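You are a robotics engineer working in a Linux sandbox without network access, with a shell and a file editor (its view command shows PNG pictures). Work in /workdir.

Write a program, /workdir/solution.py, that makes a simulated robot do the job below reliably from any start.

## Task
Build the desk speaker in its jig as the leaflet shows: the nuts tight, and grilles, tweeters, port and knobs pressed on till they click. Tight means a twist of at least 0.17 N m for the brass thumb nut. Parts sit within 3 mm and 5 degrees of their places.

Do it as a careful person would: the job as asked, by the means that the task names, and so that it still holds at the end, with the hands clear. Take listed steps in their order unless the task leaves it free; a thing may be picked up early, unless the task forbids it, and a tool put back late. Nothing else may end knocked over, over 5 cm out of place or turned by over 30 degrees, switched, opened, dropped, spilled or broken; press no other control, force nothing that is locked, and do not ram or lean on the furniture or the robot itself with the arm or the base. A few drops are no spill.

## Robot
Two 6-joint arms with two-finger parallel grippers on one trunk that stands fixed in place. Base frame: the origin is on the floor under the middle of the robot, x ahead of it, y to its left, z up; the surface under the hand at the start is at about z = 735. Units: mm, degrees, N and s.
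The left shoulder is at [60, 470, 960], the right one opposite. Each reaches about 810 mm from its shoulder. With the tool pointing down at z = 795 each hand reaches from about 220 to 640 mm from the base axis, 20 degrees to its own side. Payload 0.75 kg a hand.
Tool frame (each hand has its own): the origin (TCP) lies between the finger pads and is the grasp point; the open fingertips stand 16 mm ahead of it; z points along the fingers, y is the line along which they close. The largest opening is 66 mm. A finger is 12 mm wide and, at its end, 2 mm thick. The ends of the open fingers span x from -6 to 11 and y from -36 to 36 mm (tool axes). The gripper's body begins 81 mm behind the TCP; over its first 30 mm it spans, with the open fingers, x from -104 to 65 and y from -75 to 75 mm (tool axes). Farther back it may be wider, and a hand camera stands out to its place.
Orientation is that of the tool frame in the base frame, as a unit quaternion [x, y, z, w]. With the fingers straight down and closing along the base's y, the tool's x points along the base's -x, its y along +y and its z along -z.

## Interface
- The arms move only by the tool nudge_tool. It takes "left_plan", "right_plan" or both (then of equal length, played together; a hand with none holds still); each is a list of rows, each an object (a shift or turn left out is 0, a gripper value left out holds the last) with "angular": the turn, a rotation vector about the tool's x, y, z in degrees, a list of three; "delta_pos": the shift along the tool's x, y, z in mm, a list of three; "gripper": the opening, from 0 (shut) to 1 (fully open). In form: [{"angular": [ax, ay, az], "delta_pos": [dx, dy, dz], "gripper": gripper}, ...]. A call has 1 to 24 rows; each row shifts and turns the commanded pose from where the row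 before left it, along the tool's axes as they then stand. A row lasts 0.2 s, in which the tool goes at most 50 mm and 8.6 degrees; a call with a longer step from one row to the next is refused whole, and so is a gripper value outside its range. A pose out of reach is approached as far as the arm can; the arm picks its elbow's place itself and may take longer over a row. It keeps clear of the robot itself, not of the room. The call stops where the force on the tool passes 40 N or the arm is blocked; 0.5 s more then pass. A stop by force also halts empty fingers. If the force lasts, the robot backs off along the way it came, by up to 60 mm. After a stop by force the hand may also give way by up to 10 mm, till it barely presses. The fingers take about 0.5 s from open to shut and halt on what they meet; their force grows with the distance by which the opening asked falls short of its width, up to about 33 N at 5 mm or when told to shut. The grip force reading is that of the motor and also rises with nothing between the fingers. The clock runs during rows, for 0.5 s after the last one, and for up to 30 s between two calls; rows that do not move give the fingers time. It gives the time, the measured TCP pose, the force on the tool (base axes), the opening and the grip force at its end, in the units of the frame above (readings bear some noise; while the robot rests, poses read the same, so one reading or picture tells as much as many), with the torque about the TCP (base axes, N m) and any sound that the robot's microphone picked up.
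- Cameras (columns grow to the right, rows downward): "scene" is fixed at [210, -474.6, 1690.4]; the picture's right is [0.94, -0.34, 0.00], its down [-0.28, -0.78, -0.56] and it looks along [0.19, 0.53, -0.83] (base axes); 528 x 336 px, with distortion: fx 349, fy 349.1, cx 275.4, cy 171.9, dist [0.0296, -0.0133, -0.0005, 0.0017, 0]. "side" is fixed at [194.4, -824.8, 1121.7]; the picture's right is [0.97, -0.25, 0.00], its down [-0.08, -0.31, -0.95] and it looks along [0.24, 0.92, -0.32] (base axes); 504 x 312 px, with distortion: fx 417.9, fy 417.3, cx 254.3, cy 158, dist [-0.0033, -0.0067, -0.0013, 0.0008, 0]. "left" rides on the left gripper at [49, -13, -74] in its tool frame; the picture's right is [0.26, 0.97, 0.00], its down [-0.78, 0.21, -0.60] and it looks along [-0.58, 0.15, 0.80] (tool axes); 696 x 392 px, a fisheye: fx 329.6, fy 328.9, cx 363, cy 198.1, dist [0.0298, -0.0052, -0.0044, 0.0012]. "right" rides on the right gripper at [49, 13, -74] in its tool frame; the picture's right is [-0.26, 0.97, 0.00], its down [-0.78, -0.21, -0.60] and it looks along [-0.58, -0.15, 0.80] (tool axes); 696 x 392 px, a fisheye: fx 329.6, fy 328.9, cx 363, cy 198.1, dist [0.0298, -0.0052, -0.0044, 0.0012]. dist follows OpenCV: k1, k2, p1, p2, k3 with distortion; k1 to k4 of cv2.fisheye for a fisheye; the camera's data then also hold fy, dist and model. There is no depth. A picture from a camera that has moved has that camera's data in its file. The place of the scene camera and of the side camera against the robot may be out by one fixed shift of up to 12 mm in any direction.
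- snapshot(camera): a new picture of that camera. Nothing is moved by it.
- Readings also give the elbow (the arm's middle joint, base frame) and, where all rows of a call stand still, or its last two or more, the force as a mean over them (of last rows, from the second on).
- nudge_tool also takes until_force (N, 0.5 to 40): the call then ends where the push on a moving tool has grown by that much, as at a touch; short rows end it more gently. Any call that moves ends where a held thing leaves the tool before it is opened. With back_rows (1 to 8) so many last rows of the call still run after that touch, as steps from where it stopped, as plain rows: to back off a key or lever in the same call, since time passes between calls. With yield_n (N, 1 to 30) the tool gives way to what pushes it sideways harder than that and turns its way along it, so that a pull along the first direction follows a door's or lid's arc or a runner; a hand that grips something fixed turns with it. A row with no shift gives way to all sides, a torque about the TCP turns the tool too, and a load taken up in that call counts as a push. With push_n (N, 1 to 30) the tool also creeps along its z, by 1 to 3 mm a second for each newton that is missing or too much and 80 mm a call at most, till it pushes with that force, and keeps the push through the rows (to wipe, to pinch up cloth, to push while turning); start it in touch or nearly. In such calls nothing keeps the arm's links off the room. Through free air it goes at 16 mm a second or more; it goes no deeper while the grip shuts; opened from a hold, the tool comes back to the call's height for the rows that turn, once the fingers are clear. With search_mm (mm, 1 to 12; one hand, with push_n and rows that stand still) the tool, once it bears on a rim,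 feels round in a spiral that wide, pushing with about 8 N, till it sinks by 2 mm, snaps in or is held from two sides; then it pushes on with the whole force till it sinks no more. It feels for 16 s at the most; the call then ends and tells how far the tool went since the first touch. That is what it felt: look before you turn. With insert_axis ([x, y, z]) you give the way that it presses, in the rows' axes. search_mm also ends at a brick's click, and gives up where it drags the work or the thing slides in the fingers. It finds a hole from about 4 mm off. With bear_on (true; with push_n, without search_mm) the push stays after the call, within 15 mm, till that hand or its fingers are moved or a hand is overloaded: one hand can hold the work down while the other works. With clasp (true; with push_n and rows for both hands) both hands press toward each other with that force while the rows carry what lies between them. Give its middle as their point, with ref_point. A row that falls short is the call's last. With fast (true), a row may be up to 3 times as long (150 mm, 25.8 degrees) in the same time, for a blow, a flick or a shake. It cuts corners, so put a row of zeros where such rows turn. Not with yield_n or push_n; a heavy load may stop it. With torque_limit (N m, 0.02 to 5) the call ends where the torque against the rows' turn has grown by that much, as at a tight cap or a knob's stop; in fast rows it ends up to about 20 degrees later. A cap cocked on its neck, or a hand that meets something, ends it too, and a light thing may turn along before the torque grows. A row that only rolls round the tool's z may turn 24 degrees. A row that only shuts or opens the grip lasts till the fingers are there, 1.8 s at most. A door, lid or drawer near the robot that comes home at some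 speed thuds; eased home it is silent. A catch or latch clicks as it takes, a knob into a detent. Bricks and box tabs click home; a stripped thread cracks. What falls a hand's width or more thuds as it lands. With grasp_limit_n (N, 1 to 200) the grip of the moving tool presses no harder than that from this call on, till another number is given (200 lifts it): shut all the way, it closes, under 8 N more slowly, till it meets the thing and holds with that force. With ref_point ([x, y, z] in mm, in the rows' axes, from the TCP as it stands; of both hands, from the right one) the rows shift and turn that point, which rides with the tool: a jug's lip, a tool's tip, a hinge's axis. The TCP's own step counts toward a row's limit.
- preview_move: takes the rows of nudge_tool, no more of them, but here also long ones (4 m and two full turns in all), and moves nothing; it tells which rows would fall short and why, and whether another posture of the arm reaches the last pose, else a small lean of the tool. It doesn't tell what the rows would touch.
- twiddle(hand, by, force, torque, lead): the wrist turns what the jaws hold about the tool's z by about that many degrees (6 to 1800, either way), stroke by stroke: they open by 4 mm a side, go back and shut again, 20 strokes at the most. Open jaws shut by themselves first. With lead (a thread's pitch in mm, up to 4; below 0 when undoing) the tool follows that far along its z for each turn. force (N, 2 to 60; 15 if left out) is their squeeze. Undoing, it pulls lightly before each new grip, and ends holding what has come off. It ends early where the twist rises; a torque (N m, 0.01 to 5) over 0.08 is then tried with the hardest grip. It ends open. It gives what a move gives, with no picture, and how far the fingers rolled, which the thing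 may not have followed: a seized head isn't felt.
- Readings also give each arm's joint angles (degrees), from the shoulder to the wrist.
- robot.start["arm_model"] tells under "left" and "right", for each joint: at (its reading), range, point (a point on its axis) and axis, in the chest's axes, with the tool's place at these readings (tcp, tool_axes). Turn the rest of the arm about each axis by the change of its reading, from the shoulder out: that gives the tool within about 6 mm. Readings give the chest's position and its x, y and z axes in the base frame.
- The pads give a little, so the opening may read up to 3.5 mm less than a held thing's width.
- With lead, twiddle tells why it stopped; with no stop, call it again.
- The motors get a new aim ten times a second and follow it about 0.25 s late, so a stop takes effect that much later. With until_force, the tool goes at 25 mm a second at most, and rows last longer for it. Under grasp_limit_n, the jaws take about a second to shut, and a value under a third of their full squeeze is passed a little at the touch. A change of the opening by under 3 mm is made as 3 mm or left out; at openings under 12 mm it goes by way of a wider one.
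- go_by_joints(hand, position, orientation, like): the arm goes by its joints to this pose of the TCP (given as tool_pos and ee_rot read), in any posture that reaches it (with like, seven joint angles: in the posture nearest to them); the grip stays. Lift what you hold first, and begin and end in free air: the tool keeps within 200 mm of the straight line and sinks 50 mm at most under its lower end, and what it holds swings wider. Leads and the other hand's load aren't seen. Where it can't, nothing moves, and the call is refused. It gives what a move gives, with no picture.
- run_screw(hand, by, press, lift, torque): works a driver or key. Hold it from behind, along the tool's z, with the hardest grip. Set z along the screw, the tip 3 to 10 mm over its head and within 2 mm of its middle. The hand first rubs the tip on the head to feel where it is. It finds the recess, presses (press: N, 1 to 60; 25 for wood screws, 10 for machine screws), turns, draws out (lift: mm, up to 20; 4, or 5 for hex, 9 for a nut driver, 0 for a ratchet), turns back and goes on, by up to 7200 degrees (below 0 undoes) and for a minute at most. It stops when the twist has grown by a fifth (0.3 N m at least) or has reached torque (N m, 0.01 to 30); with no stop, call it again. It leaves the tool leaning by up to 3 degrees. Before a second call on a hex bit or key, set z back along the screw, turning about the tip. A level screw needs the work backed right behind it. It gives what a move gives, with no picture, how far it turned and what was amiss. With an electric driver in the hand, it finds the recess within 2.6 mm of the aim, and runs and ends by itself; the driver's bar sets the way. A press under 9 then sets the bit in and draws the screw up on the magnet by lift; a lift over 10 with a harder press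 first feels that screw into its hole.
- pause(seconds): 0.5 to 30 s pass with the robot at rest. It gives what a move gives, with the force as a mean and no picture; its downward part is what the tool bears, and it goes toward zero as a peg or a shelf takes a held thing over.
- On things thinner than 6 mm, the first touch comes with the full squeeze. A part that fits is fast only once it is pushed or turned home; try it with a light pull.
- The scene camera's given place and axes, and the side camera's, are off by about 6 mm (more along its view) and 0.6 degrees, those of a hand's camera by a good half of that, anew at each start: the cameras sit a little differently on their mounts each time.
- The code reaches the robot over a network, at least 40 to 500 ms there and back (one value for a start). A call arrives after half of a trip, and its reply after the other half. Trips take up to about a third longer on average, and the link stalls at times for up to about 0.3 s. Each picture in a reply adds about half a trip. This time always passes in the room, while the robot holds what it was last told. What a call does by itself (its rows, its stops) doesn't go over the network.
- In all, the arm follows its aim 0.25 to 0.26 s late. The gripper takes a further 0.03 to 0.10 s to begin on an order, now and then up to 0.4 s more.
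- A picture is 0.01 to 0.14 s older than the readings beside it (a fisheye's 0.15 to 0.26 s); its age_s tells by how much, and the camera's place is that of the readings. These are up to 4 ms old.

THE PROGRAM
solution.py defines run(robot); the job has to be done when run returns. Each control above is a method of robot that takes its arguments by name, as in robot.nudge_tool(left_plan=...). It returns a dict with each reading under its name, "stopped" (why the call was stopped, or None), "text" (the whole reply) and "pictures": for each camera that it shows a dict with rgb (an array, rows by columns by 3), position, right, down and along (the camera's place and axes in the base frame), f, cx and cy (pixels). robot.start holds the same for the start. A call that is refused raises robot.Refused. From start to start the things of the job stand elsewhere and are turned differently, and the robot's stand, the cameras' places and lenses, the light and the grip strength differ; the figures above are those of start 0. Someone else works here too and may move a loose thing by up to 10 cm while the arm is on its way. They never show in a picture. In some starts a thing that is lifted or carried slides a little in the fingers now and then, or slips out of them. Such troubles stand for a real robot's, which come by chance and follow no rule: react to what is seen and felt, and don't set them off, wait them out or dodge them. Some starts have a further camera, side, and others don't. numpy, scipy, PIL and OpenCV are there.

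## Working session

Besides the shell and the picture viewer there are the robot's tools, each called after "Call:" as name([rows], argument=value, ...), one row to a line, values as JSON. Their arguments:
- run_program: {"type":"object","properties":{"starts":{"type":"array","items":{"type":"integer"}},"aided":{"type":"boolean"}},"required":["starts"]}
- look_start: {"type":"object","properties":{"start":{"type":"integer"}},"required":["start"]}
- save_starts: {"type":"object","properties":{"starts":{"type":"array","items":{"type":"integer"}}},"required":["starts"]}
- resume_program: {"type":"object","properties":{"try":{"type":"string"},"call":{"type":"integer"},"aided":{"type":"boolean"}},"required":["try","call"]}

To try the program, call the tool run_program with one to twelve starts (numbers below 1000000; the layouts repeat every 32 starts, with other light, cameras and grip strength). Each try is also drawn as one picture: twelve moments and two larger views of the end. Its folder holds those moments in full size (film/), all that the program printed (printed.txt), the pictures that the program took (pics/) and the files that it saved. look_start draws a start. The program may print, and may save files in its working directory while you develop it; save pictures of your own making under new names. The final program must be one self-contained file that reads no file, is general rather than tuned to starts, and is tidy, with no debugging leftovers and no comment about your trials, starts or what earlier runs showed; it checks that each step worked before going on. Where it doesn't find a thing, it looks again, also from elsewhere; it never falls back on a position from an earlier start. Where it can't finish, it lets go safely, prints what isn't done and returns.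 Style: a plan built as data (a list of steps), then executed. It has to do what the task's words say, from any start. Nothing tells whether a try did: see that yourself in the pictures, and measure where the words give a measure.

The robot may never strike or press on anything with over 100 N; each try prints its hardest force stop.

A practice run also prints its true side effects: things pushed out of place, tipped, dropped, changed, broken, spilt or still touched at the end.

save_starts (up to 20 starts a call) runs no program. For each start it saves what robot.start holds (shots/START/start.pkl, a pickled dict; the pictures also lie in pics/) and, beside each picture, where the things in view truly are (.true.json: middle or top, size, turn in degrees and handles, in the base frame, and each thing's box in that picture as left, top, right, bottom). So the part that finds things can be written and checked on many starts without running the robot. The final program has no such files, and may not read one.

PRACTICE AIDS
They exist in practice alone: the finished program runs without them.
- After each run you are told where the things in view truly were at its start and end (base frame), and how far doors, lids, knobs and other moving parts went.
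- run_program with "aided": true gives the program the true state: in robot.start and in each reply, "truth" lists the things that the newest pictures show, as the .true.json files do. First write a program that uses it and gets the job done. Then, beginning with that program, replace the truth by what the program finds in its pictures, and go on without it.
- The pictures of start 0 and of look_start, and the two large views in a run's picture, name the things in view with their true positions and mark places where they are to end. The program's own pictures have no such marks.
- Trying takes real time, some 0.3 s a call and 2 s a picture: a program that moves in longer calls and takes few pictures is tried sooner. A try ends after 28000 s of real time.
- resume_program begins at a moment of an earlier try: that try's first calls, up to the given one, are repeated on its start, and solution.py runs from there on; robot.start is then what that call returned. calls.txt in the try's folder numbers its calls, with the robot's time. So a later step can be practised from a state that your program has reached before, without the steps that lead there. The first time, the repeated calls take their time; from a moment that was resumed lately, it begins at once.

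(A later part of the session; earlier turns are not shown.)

Call:
run_program(starts=[0,5,16,3,7,17,9,24,12,23,2,18])

```text
start 0: the program ran to its end; ended at 801 s after 409 calls; force stops 0; side effects: ds divider1 is still touched; picture: runs/013_start0/film.png
truly, at the start (base frame, mm): battery pack middle [319.0, 266.0, 744.0], turned 20.0 degrees; control amplifier middle [321.0, 65.0, 775.0], turned -80.0 degrees; ply divider middle [548.0, 385.0, 770.0], turned -90.0 degrees; damping pad middle [545.0, 579.0, 749.0], turned 102.0 degrees; ply divider middle [592.0, 385.0, 770.0], turned -90.0 degrees; damping pad middle [541.0, 491.0, 749.0], turned -81.0 degrees; front baffle middle [410.0, 458.0, 759.0], turned -90.0 degrees; full range driver middle [528.0, -330.0, 751.0], turned -145.0 degrees; full range driver middle [341.0, -150.0, 751.0], turned -66.0 degrees; brass thumb nut middle [355.0, -9.0, 741.0], turned -10.0 degrees; brass thumb nut middle [402.0, -45.0, 741.0], turned -98.0 degrees; brass thumb nut middle [403.0, -278.0, 741.0], turned 38.0 degrees; brass thumb nut middle [344.0, -84.0, 741.0], turned -163.0 degrees; driver grille middle [301.0, -252.0, 742.0], turned -19.0 degrees; driver grille middle [458.0, -125.0, 742.0], turned 176.0 degrees; small tweeter middle [500.0, -223.0, 747.0], turned -67.0 degrees
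truly, at the end (base frame, mm): battery pack middle [454.0, 131.0, 753.0], turned -90.0 degrees; control amplifier middle [510.0, 132.0, 784.0], turned -89.0 degrees; ply divider middle [497.0, 88.0, 806.0], turned 0.0 degrees; damping pad middle [545.0, 579.0, 749.0], turned 102.0 degrees; ply divider middle [488.0, 176.0, 831.0], turned -9.0 degrees; damping pad middle [541.0, 491.0, 749.0], turned -81.0 degrees; front baffle middle [410.0, 458.0, 759.0], turned -90.0 degrees; full range driver middle [528.0, -330.0, 751.0], turned -145.0 degrees; full range driver middle [341.0, -150.0, 751.0], turned -66.0 degrees; brass thumb nut middle [355.0, -9.0, 741.0], turned -10.0 degrees; brass thumb nut middle [402.0, -45.0, 741.0], turned -98.0 degrees; brass thumb nut middle [403.0, -278.0, 741.0], turned 38.0 degrees; brass thumb nut middle [344.0, -84.0, 741.0], turned -163.0 degrees; driver grille middle [301.0, -252.0, 742.0], turned -19.0 degrees; driver grille middle [458.0, -125.0, 742.0], turned 176.0 degrees; small tweeter middle [500.0, -223.0, 747.0], turned -67.0 degrees
y", line 1017, in follow
    if not self.play(motion if opening is None else motion.grip(opening, wait=False)):
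           ~~~~~~~~~^^^^^^^^^^^^^^^^^^^^^^^^^^^^^^^^^^^^^^^^^^^^^^^^^^^^^^^^^^^^^^^^^
  File "solution.py", line 993, in play
    self.call("nudge_tool", **options, **{
    ~~~~~~~~~^^^^^^^^^^^^^^^^^^^^^^^^^^^^^
        motion.side + "_plan": motion.rows[first:first + MOST_ROWS] for motion in motions})
        ^^^^^^^^^^^^^^^^^^^^^^^^^^^^^^^^^^^^^^^^^^^^^^^^^^^^^^^^^^^^^^^^^^^^^^^^^^^^^^^^^^^
  File "solution.py", line 970, in call
    self.reply = getattr(self.robot, control)(**arguments)
                 ~~~~~~~~~~~~~~~~~~~~~~~~~~~~^^^^^^^^^^^^^
  File "solution.py", line 2042, in call
    if _STATE["time"] > _STATE.get("limit", 4000): raise RuntimeError("time limit")
                                                   ^^^^^^^^^^^^^^^^^^^^^^^^^^^^^^^^
RuntimeError: time limit

robot 801 s, real 1345 s, 410 calls

start 5: the program ran to its end; ended at 414 s after 231 calls; force stops 0; side effects: none; picture: runs/013_start5/film.png
truly, at the start (base frame, mm): battery pack middle [395.0, 128.0, 744.0], turned 147.0 degrees; control amplifier middle [344.0, 0.0, 775.0], turned 95.0 degrees; ply divider middle [598.0, 285.0, 770.0], turned -90.0 degrees; damping pad middle [612.0, 474.0, 749.0], turned 99.0 degrees; ply divider middle [642.0, 285.0, 770.0], turned -90.0 degrees; damping pad middle [603.0, 395.0, 749.0], turned -79.0 degrees; front baffle middle [460.0, 358.0, 759.0], turned -90.0 degrees; full range driver middle [417.0, -80.0, 751.0], turned -93.0 degrees; full range driver middle [484.0, -206.0, 751.0], turned 82.0 degrees; brass thumb nut middle [429.0, 62.0, 741.0], turned -2.0 degrees; brass thumb nut middle [577.0, -216.0, 741.0], turned -62.0 degrees; brass thumb nut middle [422.0, 9.0, 741.0], turned 76.0 degrees; brass thumb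 nut middle [511.0, -270.0, 741.0], turned 51.0 degrees; driver grille middle [394.0, -161.0, 742.0], turned 25.0 degrees; driver grille middle [604.0, -392.0, 742.0], turned -176.0 degrees; small tweeter middle [454.0, -334.0, 747.0], turned 25.0 degrees
truly, at the end (base frame, mm): battery pack middle [376.0, 137.0, 744.0], turned -152.0 degrees; control amplifier middle [344.0, 0.0, 775.0], turned 95.0 degrees; ply divider middle [598.0, 287.0, 770.0], turned -89.0 degrees; damping pad middle [612.0, 474.0, 749.0], turned 99.0 degrees; ply divider middle [642.0, 285.0, 770.0], turned -90.0 degrees; damping pad middle [603.0, 395.0, 749.0], turned -79.0 degrees; front baffle middle [465.0, 359.0, 759.0], turned -86.0 degrees; full range driver middle [417.0, -80.0, 751.0], turned -93.0 degrees; full range driver middle [484.0, -206.0, 751.0], turned 82.0 degrees; brass thumb nut middle [429.0, 62.0, 741.0], turned -2.0 degrees; brass thumb nut middle [577.0, -216.0, 741.0], turned -62.0 degrees; brass thumb nut middle [422.0, 9.0, 741.0], turned 76.0 degrees; brass thumb nut middle [511.0, -270.0, 741.0], turned 51.0 degrees; driver grille middle [394.0, -161.0, 742.0], turned 25.0 degrees; driver grille middle [604.0, -392.0, 742.0], turned -176.0 degrees; small tweeter middle [454.0, -334.0, 747.0], turned 25.0 degrees
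the battery could not be fitted
the amplifier is out of reach
the divider could not be fitted
the divider could not be fitted
the pad is out of reach
the pad could not be fitted
the left arm was stopped on its way
Traceback (most recent call last):
  File "solution.py", line 2119, in run
    try: _run(_Proxy(robot))
         ~~~~^^^^^^^^^^^^^^^
  File "solution.py", line 1994, in run
    builder.withdraw()
    ~~~~~~~~~~~~~~~~^^
  File "solution.py", line 1956, in withdraw
    self.travel(side, parking(side), rest=0)
    ~~~~~~~~~~~^^^^^^^^^^^^^^^^^^^^^^^^^^^^^
  File "solution.py", line 1489, in travel
    raise Trouble(f"the {side} arm was stopped on its way")
<run_path>.Trouble: the left arm was stopped on its way

robot 414 s, real 760 s, 231 calls

start 16: the program ran to its end; ended at 699 s after 351 calls; force stops 0; side effects: none; picture: runs/013_start16/film.png
truly, at the start (base frame, mm): battery pack middle [357.0, 44.0, 744.0], turned -6.0 degrees; control amplifier middle [336.0, -33.0, 775.0], turned 164.0 degrees; ply divider middle [548.0, 185.0, 770.0], turned -90.0 degrees; damping pad middle [544.0, 387.0, 749.0], turned -104.0 degrees; ply divider middle [592.0, 185.0, 770.0], turned -90.0 degrees; damping pad middle [545.0, 297.0, 749.0], turned -84.0 degrees; front baffle middle [410.0, 258.0, 759.0], turned -90.0 degrees; full range driver middle [586.0, -457.0, 751.0], turned -72.0 degrees; full range driver middle [374.0, -366.0, 751.0], turned 37.0 degrees; brass thumb nut middle [353.0, -125.0, 741.0], turned 148.0 degrees; brass thumb nut middle [495.0, -268.0, 741.0], turned -100.0 degrees; brass thumb nut middle [515.0, -418.0, 741.0], turned 60.0 degrees; brass thumb nut middle [451.0, -381.0, 741.0], turned 143.0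 degrees; driver grille middle [328.0, -512.0, 742.0], turned 7.0 degrees; driver grille middle [583.0, -536.0, 742.0], turned 2.0 degrees; small tweeter middle [349.0, -263.0, 747.0], turned 156.0 degrees
truly, at the end (base frame, mm): battery pack middle [455.0, -71.0, 753.0], turned 91.0 degrees; control amplifier middle [512.0, -72.0, 784.0], turned -91.0 degrees; ply divider middle [557.0, 132.0, 761.0], turned -89.0 degrees; damping pad middle [485.0, 13.0, 758.0], turned -90.0 degrees; ply divider middle [481.0, -113.0, 774.0], turned 0.0 degrees; damping pad middle [485.0, -155.0, 758.0], turned 90.0 degrees; front baffle middle [410.0, 258.0, 759.0], turned -90.0 degrees; full range driver middle [586.0, -457.0, 751.0], turned -72.0 degrees; full range driver middle [374.0, -366.0, 751.0], turned 37.0 degrees; brass thumb nut middle [353.0, -125.0, 741.0], turned 148.0 degrees; brass thumb nut middle [495.0, -268.0, 741.0], turned -100.0 degrees; brass thumb nut middle [515.0, -418.0, 741.0], turned 60.0 degrees; brass thumb nut middle [451.0, -381.0, 741.0], turned 143.0 degrees; driver grille middle [328.0, -512.0, 742.0], turned 7.0 degrees; driver grille middle [583.0, -536.0, 742.0], turned 2.0 degrees; small tweeter middle [349.0, -263.0, 747.0], turned 156.0 degrees
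the divider could not be fitted
the baffle is out of reach
robot 699 s, real 1122 s, 351 calls

start 3: the program ran to its end; ended at 644 s after 336 calls; force stops 0; side effects: ds divider0 is still touched; picture: runs/013_start3/film.png
truly, at the start (base frame, mm): battery pack middle [321.0, 40.0, 744.0], turned -2.0 degrees; control amplifier middle [291.0, -143.0, 775.0], turned -112.0 degrees; ply divider middle [548.0, 285.0, 770.0], turned -90.0 degrees; damping pad middle [569.0, 490.0, 749.0], turned 172.0 degrees; ply divider middle [592.0, 285.0, 770.0], turned -90.0 degrees; damping pad middle [549.0, 390.0, 749.0], turned -93.0 degrees; front baffle middle [410.0, 358.0, 759.0], turned -90.0 degrees; full range driver middle [422.0, -182.0, 751.0], turned -94.0 degrees; full range driver middle [532.0, -439.0, 751.0], turned -177.0 degrees; brass thumb nut middle [335.0, 185.0, 741.0], turned -41.0 degrees; brass thumb nut middle [360.0, -169.0, 741.0], turned -17.0 degrees; brass thumb nut middle [371.0, 93.0, 741.0], turned 173.0 degrees; brass thumb nut middle [314.0, -314.0, 741.0], turned -45.0 degrees; driver grille middle [501.0, -225.0, 742.0], turned 0.0 degrees; driver grille middle [391.0, -295.0, 742.0], turned -112.0 degrees; small tweeter middle [584.0, -259.0, 747.0], turned -148.0 degrees
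truly, at the end (base frame, mm): battery pack middle [455.0, 31.0, 753.0], turned -90.0 degrees; control amplifier middle [525.0, 31.0, 789.0], turned -90.0 degrees; ply divider middle [219.0, 431.0, 792.0], turned -180.0 degrees; damping pad middle [569.0, 490.0, 749.0], turned 172.0 degrees; ply divider middle [566.0, 287.0, 758.0], turned -90.0 degrees; damping pad middle [549.0, 390.0, 749.0], turned -93.0 degrees; front baffle middle [410.0, 358.0, 759.0], turned -90.0 degrees; full range driver middle [422.0, -182.0, 751.0], turned -94.0 degrees; full range driver middle [532.0, -439.0, 751.0], turned -177.0 degrees; brass thumb nut middle [335.0, 185.0, 741.0], turned -41.0 degrees; brass thumb nut middle [360.0, -169.0, 741.0], turned -17.0 degrees; brass thumb nut middle [371.0, 93.0, 741.0], turned 173.0 degrees; brass thumb nut middle [314.0, -314.0, 741.0], turned -45.0 degrees; driver grille middle [501.0, -225.0, 742.0], turned 0.0 degrees; driver grille middle [391.0, -295.0, 742.0], turned -112.0 degrees; small tweeter middle [584.0, -259.0, 747.0], turned -148.0 degrees
no divider is to be seen
the left arm was stopped on its way
the pad could not be fitted
the pad could not be fitted
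the baffle could not be fitted
)
         ~~~~^^^^^^^^^^^^^^^
  File "solution.py", line 1994, in run
    builder.withdraw()
    ~~~~~~~~~~~~~~~~^^
  File "solution.py", line 1956, in withdraw
    self.travel(side, parking(side), rest=0)
    ~~~~~~~~~~~^^^^^^^^^^^^^^^^^^^^^^^^^^^^^
  File "solution.py", line 1478, in travel
    arms.anchor(side)
    ~~~~~~~~~~~^^^^^^
  File "solution.py", line 981, in anchor
    self.call("go_by_joints", hand=side, position=position.tolist(), orientation=orientation.tolist(),
    ~~~~~~~~~^^^^^^^^^^^^^^^^^^^^^^^^^^^^^^^^^^^^^^^^^^^^^^^^^^^^^^^^^^^^^^^^^^^^^^^^^^^^^^^^^^^^^^^^^
              like=list(self.reply[side + "_joint angles"]))
              ^^^^^^^^^^^^^^^^^^^^^^^^^^^^^^^^^^^^^^^^^^^^^^
  File "solution.py", line 972, in call
    raise Trouble(f"{control} was refused: {refusal}") from refusal
<run_path>.Trouble: go_by_joints was refused: it found no way there; nothing moved

robot 636 s, real 1134 s, 336 calls

start 7: the program ran to its end; ended at 800 s after 373 calls; force stops 0; side effects: ds divider1 is still touched; picture: runs/013_start7/film.png
truly, at the start (base frame, mm): battery pack middle [348.0, 116.0, 744.0], turned 177.0 degrees; control amplifier middle [288.0, 324.0, 775.0], turned -146.0 degrees; ply divider middle [548.0, 335.0, 770.0], turned -90.0 degrees; damping pad middle [549.0, 521.0, 749.0], turned -99.0 degrees; ply divider middle [592.0, 335.0, 770.0], turned -90.0 degrees; damping pad middle [571.0, 440.0, 749.0], turned -82.0 degrees; front baffle middle [410.0, 408.0, 759.0], turned -90.0 degrees; full range driver middle [513.0, -128.0, 751.0], turned 18.0 degrees; full range driver middle [430.0, -234.0, 751.0], turned 35.0 degrees; brass thumb nut middle [580.0, -49.0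, 741.0], turned -96.0 degrees; brass thumb nut middle [339.0, 192.0, 741.0], turned -77.0 degrees; brass thumb nut middle [352.0, -114.0, 741.0], turned 111.0 degrees; brass thumb nut middle [559.0, -221.0, 741.0], turned 59.0 degrees; driver grille middle [420.0, -139.0, 742.0], turned -172.0 degrees; driver grille middle [565.0, -351.0, 742.0], turned 107.0 degrees; small tweeter middle [269.0, -132.0, 747.0], turned 164.0 degrees
truly, at the end (base frame, mm): battery pack middle [452.0, 82.0, 753.0], turned 90.0 degrees; control amplifier middle [510.0, 81.0, 784.0], turned -90.0 degrees; ply divider middle [479.0, 2.0, 774.0], turned 0.0 degrees; damping pad middle [549.0, 521.0, 749.0], turned -99.0 degrees; ply divider middle [477.0, 124.0, 825.0], turned 0.0 degrees; damping pad middle [571.0, 440.0, 749.0], turned -82.0 degrees; front baffle middle [410.0, 408.0, 759.0], turned -90.0 degrees; full range driver middle [513.0, -128.0, 751.0], turned 18.0 degrees; full range driver middle [430.0, -234.0, 751.0], turned 35.0 degrees; brass thumb nut middle [580.0, -49.0, 741.0], turned -96.0 degrees; brass thumb nut middle [339.0, 192.0, 741.0], turned -77.0 degrees; brass thumb nut middle [352.0, -114.0, 741.0], turned 111.0 degrees; brass thumb nut middle [559.0, -221.0, 741.0], turned 59.0 degrees; driver grille middle [420.0, -139.0, 742.0], turned -172.0 degrees; driver grille middle [565.0, -351.0, 742.0], turned 107.0 degrees; small tweeter middle [269.0, -132.0, 747.0], turned 164.0 degrees
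the divider could not be fitted
fted(target, caught) @ self.hold.G, -SCRUB_FORCE * UP, self.foot).rest(2))
    ~~~~~~~~~~~~~~^^^^^^^^^^^^^^^^^^^^^^^^^^^^^^^^^^^^^^^^^^^^^^^^^^^^^^^^^^^^^^^^^^^^^^^^^^^^^^^^^^^^^^^^^^^^^^^^^^^^^^^^
  File "solution.py", line 993, in play
    self.call("nudge_tool", **options, **{
    ~~~~~~~~~^^^^^^^^^^^^^^^^^^^^^^^^^^^^^
        motion.side + "_plan": motion.rows[first:first + MOST_ROWS] for motion in motions})
        ^^^^^^^^^^^^^^^^^^^^^^^^^^^^^^^^^^^^^^^^^^^^^^^^^^^^^^^^^^^^^^^^^^^^^^^^^^^^^^^^^^^
  File "solution.py", line 970, in call
    self.reply = getattr(self.robot, control)(**arguments)
                 ~~~~~~~~~~~~~~~~~~~~~~~~~~~~^^^^^^^^^^^^^
  File "solution.py", line 2042, in call
    if _STATE["time"] > _STATE.get("limit", 4000): raise RuntimeError("time limit")
                                                   ^^^^^^^^^^^^^^^^^^^^^^^^^^^^^^^^
RuntimeError: time limit

robot 800 s, real 1298 s, 374 calls

start 17: the program ran to its end; ended at 800 s after 406 calls; force stops 0; side effects: none; picture: runs/013_start17/film.png
truly, at the start (base frame, mm): battery pack middle [400.0, -66.0, 744.0], turned -128.0 degrees; control amplifier middle [410.0, 107.0, 775.0], turned -109.0 degrees; ply divider middle [598.0, 285.0, 770.0], turned -90.0 degrees; damping pad middle [590.0, 490.0, 749.0], turned -97.0 degrees; ply divider middle [642.0, 285.0, 770.0], turned -90.0 degrees; damping pad middle [615.0, 394.0, 749.0], turned -98.0 degrees; front baffle middle [460.0, 358.0, 759.0], turned -90.0 degrees; full range driver middle [466.0, -294.0, 751.0], turned -9.0 degrees; full range driver middle [405.0, -454.0, 751.0], turned 156.0 degrees; brass thumb nut middle [535.0, 210.0, 741.0], turned 70.0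 degrees; brass thumb nut middle [636.0, -310.0, 741.0], turned -134.0 degrees; brass thumb nut middle [584.0, -437.0, 741.0], turned 47.0 degrees; brass thumb nut middle [542.0, -375.0, 741.0], turned 153.0 degrees; driver grille middle [624.0, -226.0, 742.0], turned 30.0 degrees; driver grille middle [364.0, -283.0, 742.0], turned 95.0 degrees; small tweeter middle [658.0, -83.0, 747.0], turned 12.0 degrees
truly, at the end (base frame, mm): battery pack middle [402.0, -44.0, 744.0], turned 180.0 degrees; control amplifier middle [560.0, 31.0, 784.0], turned -89.0 degrees; ply divider middle [529.0, -11.0, 774.0], turned 0.0 degrees; damping pad middle [590.0, 490.0, 749.0], turned -97.0 degrees; ply divider middle [673.0, 248.0, 751.0], turned -105.0 degrees; damping pad middle [615.0, 394.0, 749.0], turned -98.0 degrees; front baffle middle [460.0, 358.0, 759.0], turned -90.0 degrees; full range driver middle [466.0, -294.0, 751.0], turned -9.0 degrees; full range driver middle [405.0, -454.0, 751.0], turned 156.0 degrees; brass thumb nut middle [636.0, -310.0, 741.0], turned -134.0 degrees; brass thumb nut middle [584.0, -437.0, 741.0], turned 47.0 degrees; brass thumb nut middle [542.0, -375.0, 741.0], turned 153.0 degrees; driver grille middle [624.0, -226.0, 742.0], turned 30.0 degrees; driver grille middle [364.0, -283.0, 742.0], turned 95.0 degrees; small tweeter middle [658.0, -83.0, 747.0], turned 12.0 degrees; small tweeter middle [544.0, -226.0, 747.0], turned 37.0 degrees
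the battery could not be fitted
y", line 1017, in follow
    if not self.play(motion if opening is None else motion.grip(opening, wait=False)):
           ~~~~~~~~~^^^^^^^^^^^^^^^^^^^^^^^^^^^^^^^^^^^^^^^^^^^^^^^^^^^^^^^^^^^^^^^^^
  File "solution.py", line 993, in play
    self.call("nudge_tool", **options, **{
    ~~~~~~~~~^^^^^^^^^^^^^^^^^^^^^^^^^^^^^
        motion.side + "_plan": motion.rows[first:first + MOST_ROWS] for motion in motions})
        ^^^^^^^^^^^^^^^^^^^^^^^^^^^^^^^^^^^^^^^^^^^^^^^^^^^^^^^^^^^^^^^^^^^^^^^^^^^^^^^^^^^
  File "solution.py", line 970, in call
    self.reply = getattr(self.robot, control)(**arguments)
                 ~~~~~~~~~~~~~~~~~~~~~~~~~~~~^^^^^^^^^^^^^
  File "solution.py", line 2042, in call
    if _STATE["time"] > _STATE.get("limit", 4000): raise RuntimeError("time limit")
                                                   ^^^^^^^^^^^^^^^^^^^^^^^^^^^^^^^^
RuntimeError: time limit

robot 800 s, real 1294 s, 407 calls

start 9: the program ran to its end; ended at 801 s after 400 calls; force stops 0; side effects: none; picture: runs/013_start9/film.png
truly, at the start (base frame, mm): battery pack middle [320.0, 463.0, 744.0], turned -139.0 degrees; control amplifier middle [593.0, 73.0, 775.0], turned -102.0 degrees; ply divider middle [548.0, 335.0, 770.0], turned -90.0 degrees; damping pad middle [541.0, 523.0, 749.0], turned -90.0 degrees; ply divider middle [592.0, 335.0, 770.0], turned -90.0 degrees; damping pad middle [577.0, 447.0, 749.0], turned -83.0 degrees; front baffle middle [410.0, 408.0, 759.0], turned -90.0 degrees; full range driver middle [544.0, -336.0, 751.0], turned -102.0 degrees; full range driver middle [471.0, -227.0, 751.0], turned 106.0 degrees; brass thumb nut middle [353.0, 60.0, 741.0], turned -54.0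 degrees; brass thumb nut middle [320.0, 166.0, 741.0], turned 4.0 degrees; brass thumb nut middle [355.0, -147.0, 741.0], turned 131.0 degrees; brass thumb nut middle [294.0, -174.0, 741.0], turned -108.0 degrees; driver grille middle [441.0, -112.0, 742.0], turned 103.0 degrees; driver grille middle [384.0, -391.0, 742.0], turned -66.0 degrees; small tweeter middle [369.0, -87.0, 747.0], turned -83.0 degrees
truly, at the end (base frame, mm): battery pack middle [320.0, 463.0, 744.0], turned -139.0 degrees; control amplifier middle [593.0, 73.0, 775.0], turned -102.0 degrees; ply divider middle [548.0, 335.0, 770.0], turned -90.0 degrees; damping pad middle [541.0, 523.0, 749.0], turned -90.0 degrees; ply divider middle [592.0, 335.0, 770.0], turned -90.0 degrees; damping pad middle [577.0, 447.0, 749.0], turned -83.0 degrees; front baffle middle [480.0, 79.0, 809.0], turned -90.0 degrees; full range driver middle [544.0, -336.0, 751.0], turned -102.0 degrees; full range driver middle [471.0, -227.0, 751.0], turned 106.0 degrees; brass thumb nut middle [431.0, 200.0, 820.0], turned 9.0 degrees; brass thumb nut middle [320.0, 166.0, 741.0], turned 4.0 degrees; brass thumb nut middle [529.0, -40.0, 820.0], turned -126.0 degrees; brass thumb nut middle [294.0, -174.0, 741.0], turned -108.0 degrees; driver grille middle [441.0, -112.0, 742.0], turned 103.0 degrees; driver grille middle [384.0, -391.0, 742.0], turned -66.0 degrees; small tweeter middle [369.0, -87.0, 747.0], turned -83.0 degrees
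~~~~^^^^^^^^^^^^^^^
  File "solution.py", line 1991, in run
    builder.fit(step)
    ~~~~~~~~~~~^^^^^^
  File "solution.py", line 1942, in fit
    self.attempt(part, leg)
    ~~~~~~~~~~~~^^^^^^^^^^^
  File "solution.py", line 1927, in attempt
    getattr(self, leg.step.finish)(part, leg.step)
    ~~~~~~~~~~~~~~~~~~~~~~~~~~~~~~^^^^^^^^^^^^^^^^
  File "solution.py", line 1873, in screw_on
    twist = self.see_seated(arms.look(side), part, lifted(step.seat, height))
                            ~~~~~~~~~^^^^^^
  File "solution.py", line 1053, in look
    picture = self.robot.snapshot(camera=side)["pictures"][side]
              ~~~~~~~~~~~~~~~~~~~^^^^^^^^^^^^^
  File "solution.py", line 2042, in call
    if _STATE["time"] > _STATE.get("limit", 4000): raise RuntimeError("time limit")
                                                   ^^^^^^^^^^^^^^^^^^^^^^^^^^^^^^^^
RuntimeError: time limit

robot 801 s, real 1782 s, 401 calls

start 24: the program ran to its end; ended at 803 s after 460 calls; force stops 0; side effects: none; picture: runs/013_start24/film.png
truly, at the start (base frame, mm): battery pack middle [327.0, 392.0, 744.0], turned -70.0 degrees; control amplifier middle [401.0, 128.0, 775.0], turned 153.0 degrees; ply divider middle [598.0, 385.0, 770.0], turned -90.0 degrees; damping pad middle [592.0, 583.0, 749.0], turned -120.0 degrees; ply divider middle [642.0, 385.0, 770.0], turned -90.0 degrees; damping pad middle [601.0, 501.0, 749.0], turned -87.0 degrees; front baffle middle [460.0, 458.0, 759.0], turned -90.0 degrees; full range driver middle [387.0, -213.0, 751.0], turned -75.0 degrees; full range driver middle [548.0, -110.0, 751.0], turned 79.0 degrees; brass thumb nut middle [351.0, 298.0, 741.0], turned 73.0 degrees; brass thumb nut middle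 [367.0, -140.0, 741.0], turned 74.0 degrees; brass thumb nut middle [646.0, 74.0, 741.0], turned -82.0 degrees; brass thumb nut middle [479.0, -53.0, 741.0], turned -30.0 degrees; driver grille middle [632.0, -78.0, 742.0], turned 103.0 degrees; driver grille middle [484.0, -222.0, 742.0], turned -151.0 degrees; small tweeter middle [404.0, 10.0, 747.0], turned 42.0 degrees
truly, at the end (base frame, mm): battery pack middle [327.0, 392.0, 744.0], turned -70.0 degrees; control amplifier middle [401.0, 128.0, 775.0], turned 153.0 degrees; ply divider middle [598.0, 385.0, 770.0], turned -90.0 degrees; damping pad middle [592.0, 583.0, 749.0], turned -120.0 degrees; ply divider middle [642.0, 385.0, 770.0], turned -90.0 degrees; damping pad middle [601.0, 501.0, 749.0], turned -87.0 degrees; front baffle middle [530.0, 129.0, 809.0], turned -90.0 degrees; full range driver middle [387.0, -213.0, 751.0], turned -75.0 degrees; full range driver middle [548.0, -110.0, 751.0], turned 79.0 degrees; brass thumb nut middle [481.0, 250.0, 820.0], turned 153.0 degrees; brass thumb nut middle [580.0, 9.0, 820.0], turned 134.0 degrees; brass thumb nut middle [646.0, 74.0, 741.0], turned -82.0 degrees; brass thumb nut middle [479.0, -53.0, 741.0], turned -30.0 degrees; driver grille middle [632.0, -78.0, 742.0], turned 103.0 degrees; driver grille middle [484.0, -222.0, 742.0], turned -151.0 degrees; small tweeter middle [404.0, 10.0, 747.0], turned 42.0 degrees
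~~~~^^^^^^^^^^^^^^^
  File "solution.py", line 1991, in run
    builder.fit(step)
    ~~~~~~~~~~~^^^^^^
  File "solution.py", line 1942, in fit
    self.attempt(part, leg)
    ~~~~~~~~~~~~^^^^^^^^^^^
  File "solution.py", line 1927, in attempt
    getattr(self, leg.step.finish)(part, leg.step)
    ~~~~~~~~~~~~~~~~~~~~~~~~~~~~~~^^^^^^^^^^^^^^^^
  File "solution.py", line 1873, in screw_on
    twist = self.see_seated(arms.look(side), part, lifted(step.seat, height))
                            ~~~~~~~~~^^^^^^
  File "solution.py", line 1053, in look
    picture = self.robot.snapshot(camera=side)["pictures"][side]
              ~~~~~~~~~~~~~~~~~~~^^^^^^^^^^^^^
  File "solution.py", line 2042, in call
    if _STATE["time"] > _STATE.get("limit", 4000): raise RuntimeError("time limit")
                                                   ^^^^^^^^^^^^^^^^^^^^^^^^^^^^^^^^
RuntimeError: time limit

robot 802 s, real 1771 s, 461 calls

start 12: the program ran to its end; ended at 538 s after 291 calls; force stops 0; side effects: none; picture: runs/013_start12/film.png
truly, at the start (base frame, mm): battery pack middle [397.0, -185.0, 744.0], turned 24.0 degrees; control amplifier middle [299.0, 304.0, 775.0], turned 85.0 degrees; ply divider middle [548.0, 285.0, 770.0], turned -90.0 degrees; damping pad middle [581.0, 474.0, 749.0], turned 78.0 degrees; ply divider middle [592.0, 285.0, 770.0], turned -90.0 degrees; damping pad middle [580.0, 389.0, 749.0], turned -83.0 degrees; front baffle middle [410.0, 358.0, 759.0], turned -90.0 degrees; full range driver middle [547.0, -164.0, 751.0], turned 16.0 degrees; full range driver middle [449.0, -449.0, 751.0], turned 73.0 degrees; brass thumb nut middle [583.0, 114.0, 741.0], turned -122.0 degrees; brass thumb nut middle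 [290.0, -198.0, 741.0], turned -105.0 degrees; brass thumb nut middle [590.0, 56.0, 741.0], turned -76.0 degrees; brass thumb nut middle [544.0, -342.0, 741.0], turned -28.0 degrees; driver grille middle [316.0, -19.0, 742.0], turned -163.0 degrees; driver grille middle [526.0, -267.0, 742.0], turned 172.0 degrees; small tweeter middle [311.0, -308.0, 747.0], turned -104.0 degrees
truly, at the end (base frame, mm): battery pack middle [397.0, -185.0, 744.0], turned 24.0 degrees; control amplifier middle [299.0, 304.0, 775.0], turned 85.0 degrees; ply divider middle [548.0, 285.0, 770.0], turned -90.0 degrees; damping pad middle [581.0, 474.0, 749.0], turned 78.0 degrees; ply divider middle [592.0, 285.0, 770.0], turned -90.0 degrees; damping pad middle [580.0, 389.0, 749.0], turned -83.0 degrees; front baffle middle [480.0, 29.0, 809.0], turned -90.0 degrees; full range driver middle [547.0, -164.0, 751.0], turned 16.0 degrees; full range driver middle [449.0, -449.0, 751.0], turned 73.0 degrees; brass thumb nut middle [290.0, -198.0, 741.0], turned -105.0 degrees; brass thumb nut middle [276.0, 14.0, 741.0], turned -7.0 degrees; driver grille middle [316.0, -19.0, 742.0], turned -163.0 degrees; driver grille middle [526.0, -267.0, 742.0], turned 172.0 degrees; small tweeter middle [311.0, -308.0, 747.0], turned -104.0 degrees; small tweeter middle [601.0, -429.0, 747.0], turned -58.0 degrees; control knob middle [384.0, -257.0, 743.0], turned -72.0 degrees
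the baffle could not be fitted
the nut could not be fitted
the nut could not be fitted
robot 538 s, real 966 s, 291 calls

start 23: the program ran to its end; ended at 519 s after 267 calls; force stops 0; side effects: none; picture: runs/013_start23/film.png
truly, at the start (base frame, mm): battery pack middle [250.0, 385.0, 744.0], turned -81.0 degrees; control amplifier middle [308.0, 62.0, 775.0], turned 124.0 degrees; ply divider middle [498.0, 335.0, 770.0], turned -90.0 degrees; damping pad middle [518.0, 540.0, 749.0], turned -86.0 degrees; ply divider middle [542.0, 335.0, 770.0], turned -90.0 degrees; damping pad middle [510.0, 454.0, 749.0], turned -105.0 degrees; front baffle middle [360.0, 408.0, 759.0], turned -90.0 degrees; full range driver middle [424.0, -163.0, 751.0], turned 40.0 degrees; full range driver middle [541.0, -375.0, 751.0], turned 151.0 degrees; brass thumb nut middle [288.0, 178.0, 741.0], turned 4.0 degrees; brass thumb nut middle [532.0, 152.0, 741.0], turned -160.0 degrees; brass thumb nut middle [301.0, -278.0, 741.0], turned -32.0 degrees; brass thumb nut middle [276.0, -121.0, 741.0], turned -69.0 degrees; driver grille middle [522.0, -172.0, 742.0], turned -120.0 degrees; driver grille middle [417.0, -379.0, 742.0], turned -135.0 degrees; small tweeter middle [348.0, -146.0, 747.0], turned -40.0 degrees
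truly, at the end (base frame, mm): battery pack middle [250.0, 385.0, 744.0], turned -81.0 degrees; control amplifier middle [460.0, 82.0, 784.0], turned -89.0 degrees; ply divider middle [498.0, 335.0, 770.0], turned -90.0 degrees; damping pad middle [518.0, 540.0, 749.0], turned -86.0 degrees; ply divider middle [542.0, 335.0, 770.0], turned -90.0 degrees; damping pad middle [510.0, 454.0, 749.0], turned -105.0 degrees; front baffle middle [429.0, 82.0, 809.0], turned -90.0 degrees; full range driver middle [411.0, 159.0, 807.0], turned 71.0 degrees; full range driver middle [541.0, -375.0, 751.0], turned 151.0 degrees; brass thumb nut middle [288.0, 178.0, 741.0], turned 4.0 degrees; brass thumb nut middle [532.0, 152.0, 741.0], turned -160.0 degrees; brass thumb nut middle [301.0, -278.0, 741.0], turned -32.0 degrees; brass thumb nut middle [276.0, -121.0, 741.0], turned -69.0 degrees; driver grille middle [411.0, 160.0, 822.0], turned -74.0 degrees; driver grille middle [417.0, -379.0, 742.0], turned -135.0 degrees; small tweeter middle [467.0, 160.0, 814.0], turned 51.0 degrees
robot 518 s, real 1044 s, 267 calls

start 2: the program ran to its end; ended at 588 s after 282 calls; force stops 0; side effects: none; picture: runs/013_start2/film.png
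truly, at the start (base frame, mm): battery pack middle [338.0, 158.0, 744.0], turned 105.0 degrees; control amplifier middle [370.0, 28.0, 775.0], turned -17.0 degrees; ply divider middle [598.0, 335.0, 770.0], turned -90.0 degrees; damping pad middle [621.0, 547.0, 749.0], turned -29.0 degrees; ply divider middle [642.0, 335.0, 770.0], turned -90.0 degrees; damping pad middle [615.0, 444.0, 749.0], turned -81.0 degrees; front baffle middle [460.0, 408.0, 759.0], turned -90.0 degrees; full range driver middle [334.0, -217.0, 751.0], turned 80.0 degrees; full range driver middle [584.0, -315.0, 751.0], turned 88.0 degrees; brass thumb nut middle [646.0, 79.0, 741.0], turned 171.0 degrees; brass thumb nut middle [418.0, 156.0, 741.0], turned 8.0 degrees; brass thumb nut middle [469.0, -174.0, 741.0], turned 83.0 degrees; brass thumb nut middle [396.0, -267.0, 741.0], turned 4.0 degrees; driver grille middle [609.0, -122.0, 742.0], turned 170.0 degrees; driver grille middle [366.0, -338.0, 742.0], turned -122.0 degrees; small tweeter middle [470.0, -102.0, 747.0], turned -143.0 degrees
truly, at the end (base frame, mm): battery pack middle [338.0, 158.0, 744.0], turned 105.0 degrees; control amplifier middle [561.0, 81.0, 784.0], turned -90.0 degrees; ply divider middle [598.0, 335.0, 770.0], turned -90.0 degrees; damping pad middle [621.0, 547.0, 749.0], turned -29.0 degrees; ply divider middle [642.0, 335.0, 770.0], turned -90.0 degrees; damping pad middle [615.0, 444.0, 749.0], turned -81.0 degrees; front baffle middle [530.0, 81.0, 809.0], turned -90.0 degrees; full range driver middle [334.0, -217.0, 751.0], turned 80.0 degrees; full range driver middle [512.0, 159.0, 807.0], turned 164.0 degrees; brass thumb nut middle [418.0, 156.0, 741.0], turned 8.0 degrees; brass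 thumb nut middle [469.0, -174.0, 741.0], turned 83.0 degrees; brass thumb nut middle [396.0, -267.0, 741.0], turned 4.0 degrees; driver grille middle [609.0, -122.0, 742.0], turned 170.0 degrees; driver grille middle [512.0, 159.0, 822.0], turned -68.0 degrees; small tweeter middle [470.0, -102.0, 747.0], turned -143.0 degrees; small tweeter middle [568.0, 159.0, 814.0], turned -92.0 degrees
robot 588 s, real 1133 s, 282 calls

start 18: the program ran to its end; ended at 415 s after 219 calls; force stops 0; side effects: none; picture: runs/013_start18/film.png
truly, at the start (base frame, mm): battery pack middle [299.0, 113.0, 744.0], turned 156.0 degrees; control amplifier middle [360.0, -70.0, 775.0], turned 92.0 degrees; ply divider middle [548.0, 235.0, 770.0], turned -90.0 degrees; damping pad middle [549.0, 451.0, 749.0], turned -117.0 degrees; ply divider middle [592.0, 235.0, 770.0], turned -90.0 degrees; damping pad middle [536.0, 362.0, 749.0], turned -85.0 degrees; front baffle middle [410.0, 308.0, 759.0], turned -90.0 degrees; full range driver middle [301.0, -267.0, 751.0], turned 174.0 degrees; full range driver middle [523.0, -368.0, 751.0], turned 120.0 degrees; brass thumb nut middle [374.0, -243.0, 741.0], turned -89.0 degrees; brass thumb nut middle [395.0, -342.0, 741.0], turned -175.0 degrees; brass thumb nut middle [377.0, -174.0, 741.0], turned -68.0 degrees; brass thumb nut middle [274.0, -60.0, 741.0], turned 149.0 degrees; driver grille middle [552.0, -225.0, 742.0], turned -120.0 degrees; driver grille middle [448.0, -252.0, 742.0], turned 97.0 degrees; small tweeter middle [285.0, 0.0, 747.0], turned 139.0 degrees
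truly, at the end (base frame, mm): battery pack middle [299.0, 113.0, 744.0], turned 156.0 degrees; control amplifier middle [510.0, -21.0, 784.0], turned -90.0 degrees; ply divider middle [548.0, 235.0, 770.0], turned -90.0 degrees; damping pad middle [549.0, 451.0, 749.0], turned -117.0 degrees; ply divider middle [592.0, 235.0, 770.0], turned -90.0 degrees; damping pad middle [536.0, 362.0, 749.0], turned -85.0 degrees; front baffle middle [480.0, -21.0, 809.0], turned -90.0 degrees; full range driver middle [301.0, -267.0, 751.0], turned 174.0 degrees; full range driver middle [462.0, 57.0, 807.0], turned -155.0 degrees; brass thumb nut middle [374.0, -243.0, 741.0], turned -89.0 degrees; brass thumb nut middle [395.0, -342.0, 741.0], turned -175.0 degrees; brass thumb nut middle [377.0, -174.0, 741.0], turned -68.0 degrees; brass thumb nut middle [274.0, -60.0, 741.0], turned 149.0 degrees; driver grille middle [462.0, 57.0, 822.0], turned 180.0 degrees; driver grille middle [448.0, -252.0, 742.0], turned 97.0 degrees; small tweeter middle [518.0, 57.0, 814.0], turned 140.0 degrees
robot 415 s, real 923 s, 219 calls
```

```bash
cd /workdir; ls; wc -l src/*; ls runs | tail -20; cat tmp/tr.sh; cat tmp/build.py; cat tmp/devtail.py
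```

```text
pics
runs
shots
solution.py
src
src_008
start0
tmp
   99 src/a_base.py
  141 src/b_shape.py
  156 src/c_view.py
  178 src/d_models.py
  159 src/e_kin.py
   90 src/f_find.py
  248 src/g_arms.py
  191 src/h_bench.py
  159 src/i_plan.py
  172 src/j_move.py
  176 src/k_hand.py
  187 src/l_work.py
   38 src/m_run.py
 1994 total
010_start2
010_start3
011_start0
011_start1
011_start2
011_start3
012_start0
012_start1
013_start0
013_start12
013_start16
013_start17
013_start18
013_start2
013_start23
013_start24
013_start3
013_start5
013_start7
013_start9
#!/bin/bash
# tr.sh run_start [extra exclusion]
grep -v "places\|kind\| miss \|calibrat\|go_by_j\|mount\|s cabinet ${2:+\\|$2}" /workdir/runs/$1/trace.txt | sed -E 's/(-?[0-9]+\.[0-9])[0-9]/\1/g; s/-0\.0([] ])/0\1/g; s/([[ ])0\.0([] ])/\10\2/g' | cut -c1-${W:-190}
"""build.py [final] [start:steps ...]"""
import sys,glob,pickle,re,ast
src=''.join(open(f).read() for f in sorted(glob.glob('/workdir/src/[a-z]_*.py')))
if sys.argv[1:2]==['final']:
    lines=src.split('\n'); drop=set()
    for n in ast.walk(ast.parse(src)):
        if isinstance(n,ast.Expr) and isinstance(n.value,ast.Call) and getattr(n.value.func,'id','').startswith('trace'): drop|=set(range(n.lineno-1,n.end_lineno))
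    src='\n'.join(l for i,l in enumerate(lines) if i not in drop)
else:
    steps={}
    for a in sys.argv[1:]:
        s,l,*v=a.split(':'); st=pickle.load(open(f'/workdir/shots/{s}/start.pkl','rb'))
        steps[tuple(round(v) for v in st['left_tool_pos'])]=([int(i) for i in l.split(',') if i] if l!='all' else list(range(20)),v)
    src+=open('/workdir/tmp/devtail.py').read()+f'\n\n_STEPS = {steps}\n'
compile(src,'solution.py','exec'); open('/workdir/solution.py','w').write(src)


# ---- development only ----
import pickle as _pickle, traceback as _traceback, time as _time
np.set_printoptions(suppress=True, precision=2, linewidth=250)
_LOG, _STATE = [], {"calls": 0, "time": 0.0, "file": None}


def _short(x):
    if isinstance(x, (float, np.floating)): return "%.2f" % x
    if isinstance(x, np.ndarray): return "[" + " ".join("%.1f" % v if abs(v) >= 10 else "%.2f" % v for v in x.ravel()) + "]"
    if isinstance(x, tuple): return "(" + " ".join(map(_short, x)) + ")"
    return str(x)


def trace(*a):
    if _STATE["file"] is None: _STATE["file"] = open("trace.txt", "w")
    print("%d %.0fs" % (_STATE["calls"], _STATE["time"]), *map(_short, a), file=_STATE["file"], flush=True)


def trace_fit(tag, view, things, others=()):
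    im = (255 * (np.clip(view.image, 0, 255) / 255.) ** .8 * np.where(view.free, 1, .8)[..., None]).astype(np.uint8)[..., ::-1]
    z = cv2.warpAffine(im, np.array([[2, 0, 0], [0, 2, 0]], float), (1392, 784), flags=cv2.INTER_CUBIC)
    for sh, T in things:
        rows, st = sh.seen(view, T, [o for o in others if o[1] is not T], most=5000)
        if not len(rows): continue
        px, n = view.normals(apply(T, rows[:, :3]), rows[:, 3:6] @ T[:3, :3].T); off, m = view.edge_offsets(px, n, st, 2)
        for p, o, k in zip(px, off, m):
            cv2.circle(z, tuple(np.rint(p * 32).astype(int)), 18, (0, 255, 0) if abs(o) < 1 and k > .02 else (255, 0, 255), -1, cv2.LINE_AA, 4)
    cv2.imwrite("o%04d_%s.jpg" % (_STATE["calls"], tag), z, [cv2.IMWRITE_JPEG_QUALITY, 85])
    _LOG.append(dict(fit=tag, call=_STATE["calls"], side=view.side, q=view.q, cam=view.T, tool=view.tool, poses=[T for _, T in things]))


class _Proxy:
    def __init__(self, robot):
        self._robot, self.start, self.Refused = robot, robot.start, robot.Refused
        _LOG.append(dict(start=self._slim(robot.start)))

    @staticmethod
    def _slim(r):
        r = dict(r)
        if r.get("pictures"): r["pictures"] = {c: {k: v for k, v in p.items() if k != "rgb"} for c, p in r["pictures"].items()}
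        return r

    def __getattr__(self, name):
        def call(**kw):
            _STATE["calls"] += 1
            if _STATE["time"] > _STATE.get("limit", 4000): raise RuntimeError("time limit")
            try: r = getattr(self._robot, name)(**kw)
            except self.Refused as e:
                trace("REFUSED", name, str(e)[:200]); _LOG.append(dict(name=name, kw=kw, refused=str(e))); raise
            _STATE["time"] = r.get("time", _STATE["time"])
            _LOG.append(dict(name=name, kw=kw, reply=self._slim(r)))
            odd = [l for l in r["text"].split("\n") if l and not (l.startswith(("left_", "right_", "chest", "time", "stops so far")) or "joints allow" in l)]
            if name != "snapshot" and (odd or r.get("stopped")): trace("SAID", name, r.get("stopped"), " | ".join(odd)[:420])
            return r
        return call


def _variant_shaft():
    AMPLIFIER.grips = [Grip((8, s * 16, 62), 6, range(0, 360, 30)) for s in SIGNS]


def _variant_search():
    own = Handler.scrub

    def scrub(self, target, radius, lanes=LANES):
        if len(lanes) < 2: return own(self, target, radius, lanes)
        arms, side, caught = self.arms, self.hold.side, self.height_over(target)
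        axis = (arms.tool(side)[:3, :3].T @ -UP).round(3).tolist()
        arms.call("nudge_tool", **{side + "_plan": [{}] * 3}, push_n=8, search_mm=4, insert_axis=axis)
        arms.aim[side], arms.anchored[side] = arms.reading(side), False
        trace("searched", caught, twist_between(target, self.held, target[:3, 3]))
        return self.height_over(target) < caught - 2
    Handler.scrub = scrub


def _variant_strip():
    own = Builder.tighten

    def tighten(self, T):
        angle, tight = own(self, T)
        if tight and not _STATE.get("stripped"):
            _STATE["stripped"], arms, side = True, self.arms, self.hold.side
            for _ in range(14):
                if angle + 3 > self.hold.stroke: break
                angle += 3
                arms.play(Motion(arms, side).to(T @ upright(0, 0, 0, -angle) @ self.hold.G).rest(1))
                trace("overtighten", angle, arms.twist(side), twist_between(T, self.held, T[:3, 3]), arms.width(side))
        return angle, tight
    Builder.tighten = tighten


def _variant_trust():
    def start_thread(self, part, step):
        arms, side, stroke = self.arms, self.hold.side, self.hold.stroke
        target = self.line_up(part, step)
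        self.feed(target, 0)
        self.scrub(target, 0, LANES[:4] + (0,))
        height = self.height_over(target)
        arms.play(self.swing(Motion(arms, side, True), lifted(target, height), 0, stroke, -SCRUB_FORCE * UP).rest(2))
        trace("first stroke", stroke, twist_between(target, self.held, target[:3, 3]), arms.twist(side))
        self.carry(self.held, CREEP)
        return target
    Builder.start_thread = start_thread


def _variant_short():
    global MOST_TRIES
    MOST_TRIES = 4
    _STATE["limit"] = 800


_run = run


def run(robot):
    global PLAN
    key = tuple(round(v) for v in robot.start["left_tool_pos"])
    near = [k for k in _STEPS if np.abs(np.subtract(k, key)).max() < 3]
    if near:
        PLAN = [PLAN[i] for i in _STEPS[near[0]][0]]
        for name in _STEPS[near[0]][1]: globals()['_variant_' + name]()
    began = _time.time()
    try: _run(_Proxy(robot))
    except Exception: print(_traceback.format_exc()[-900:])
    finally:
        print("robot %.0f s, real %.0f s, %d calls" % (_STATE["time"], _time.time() - began, _STATE["calls"]))
        _pickle.dump(_LOG, open("log.pkl", "wb"))
```

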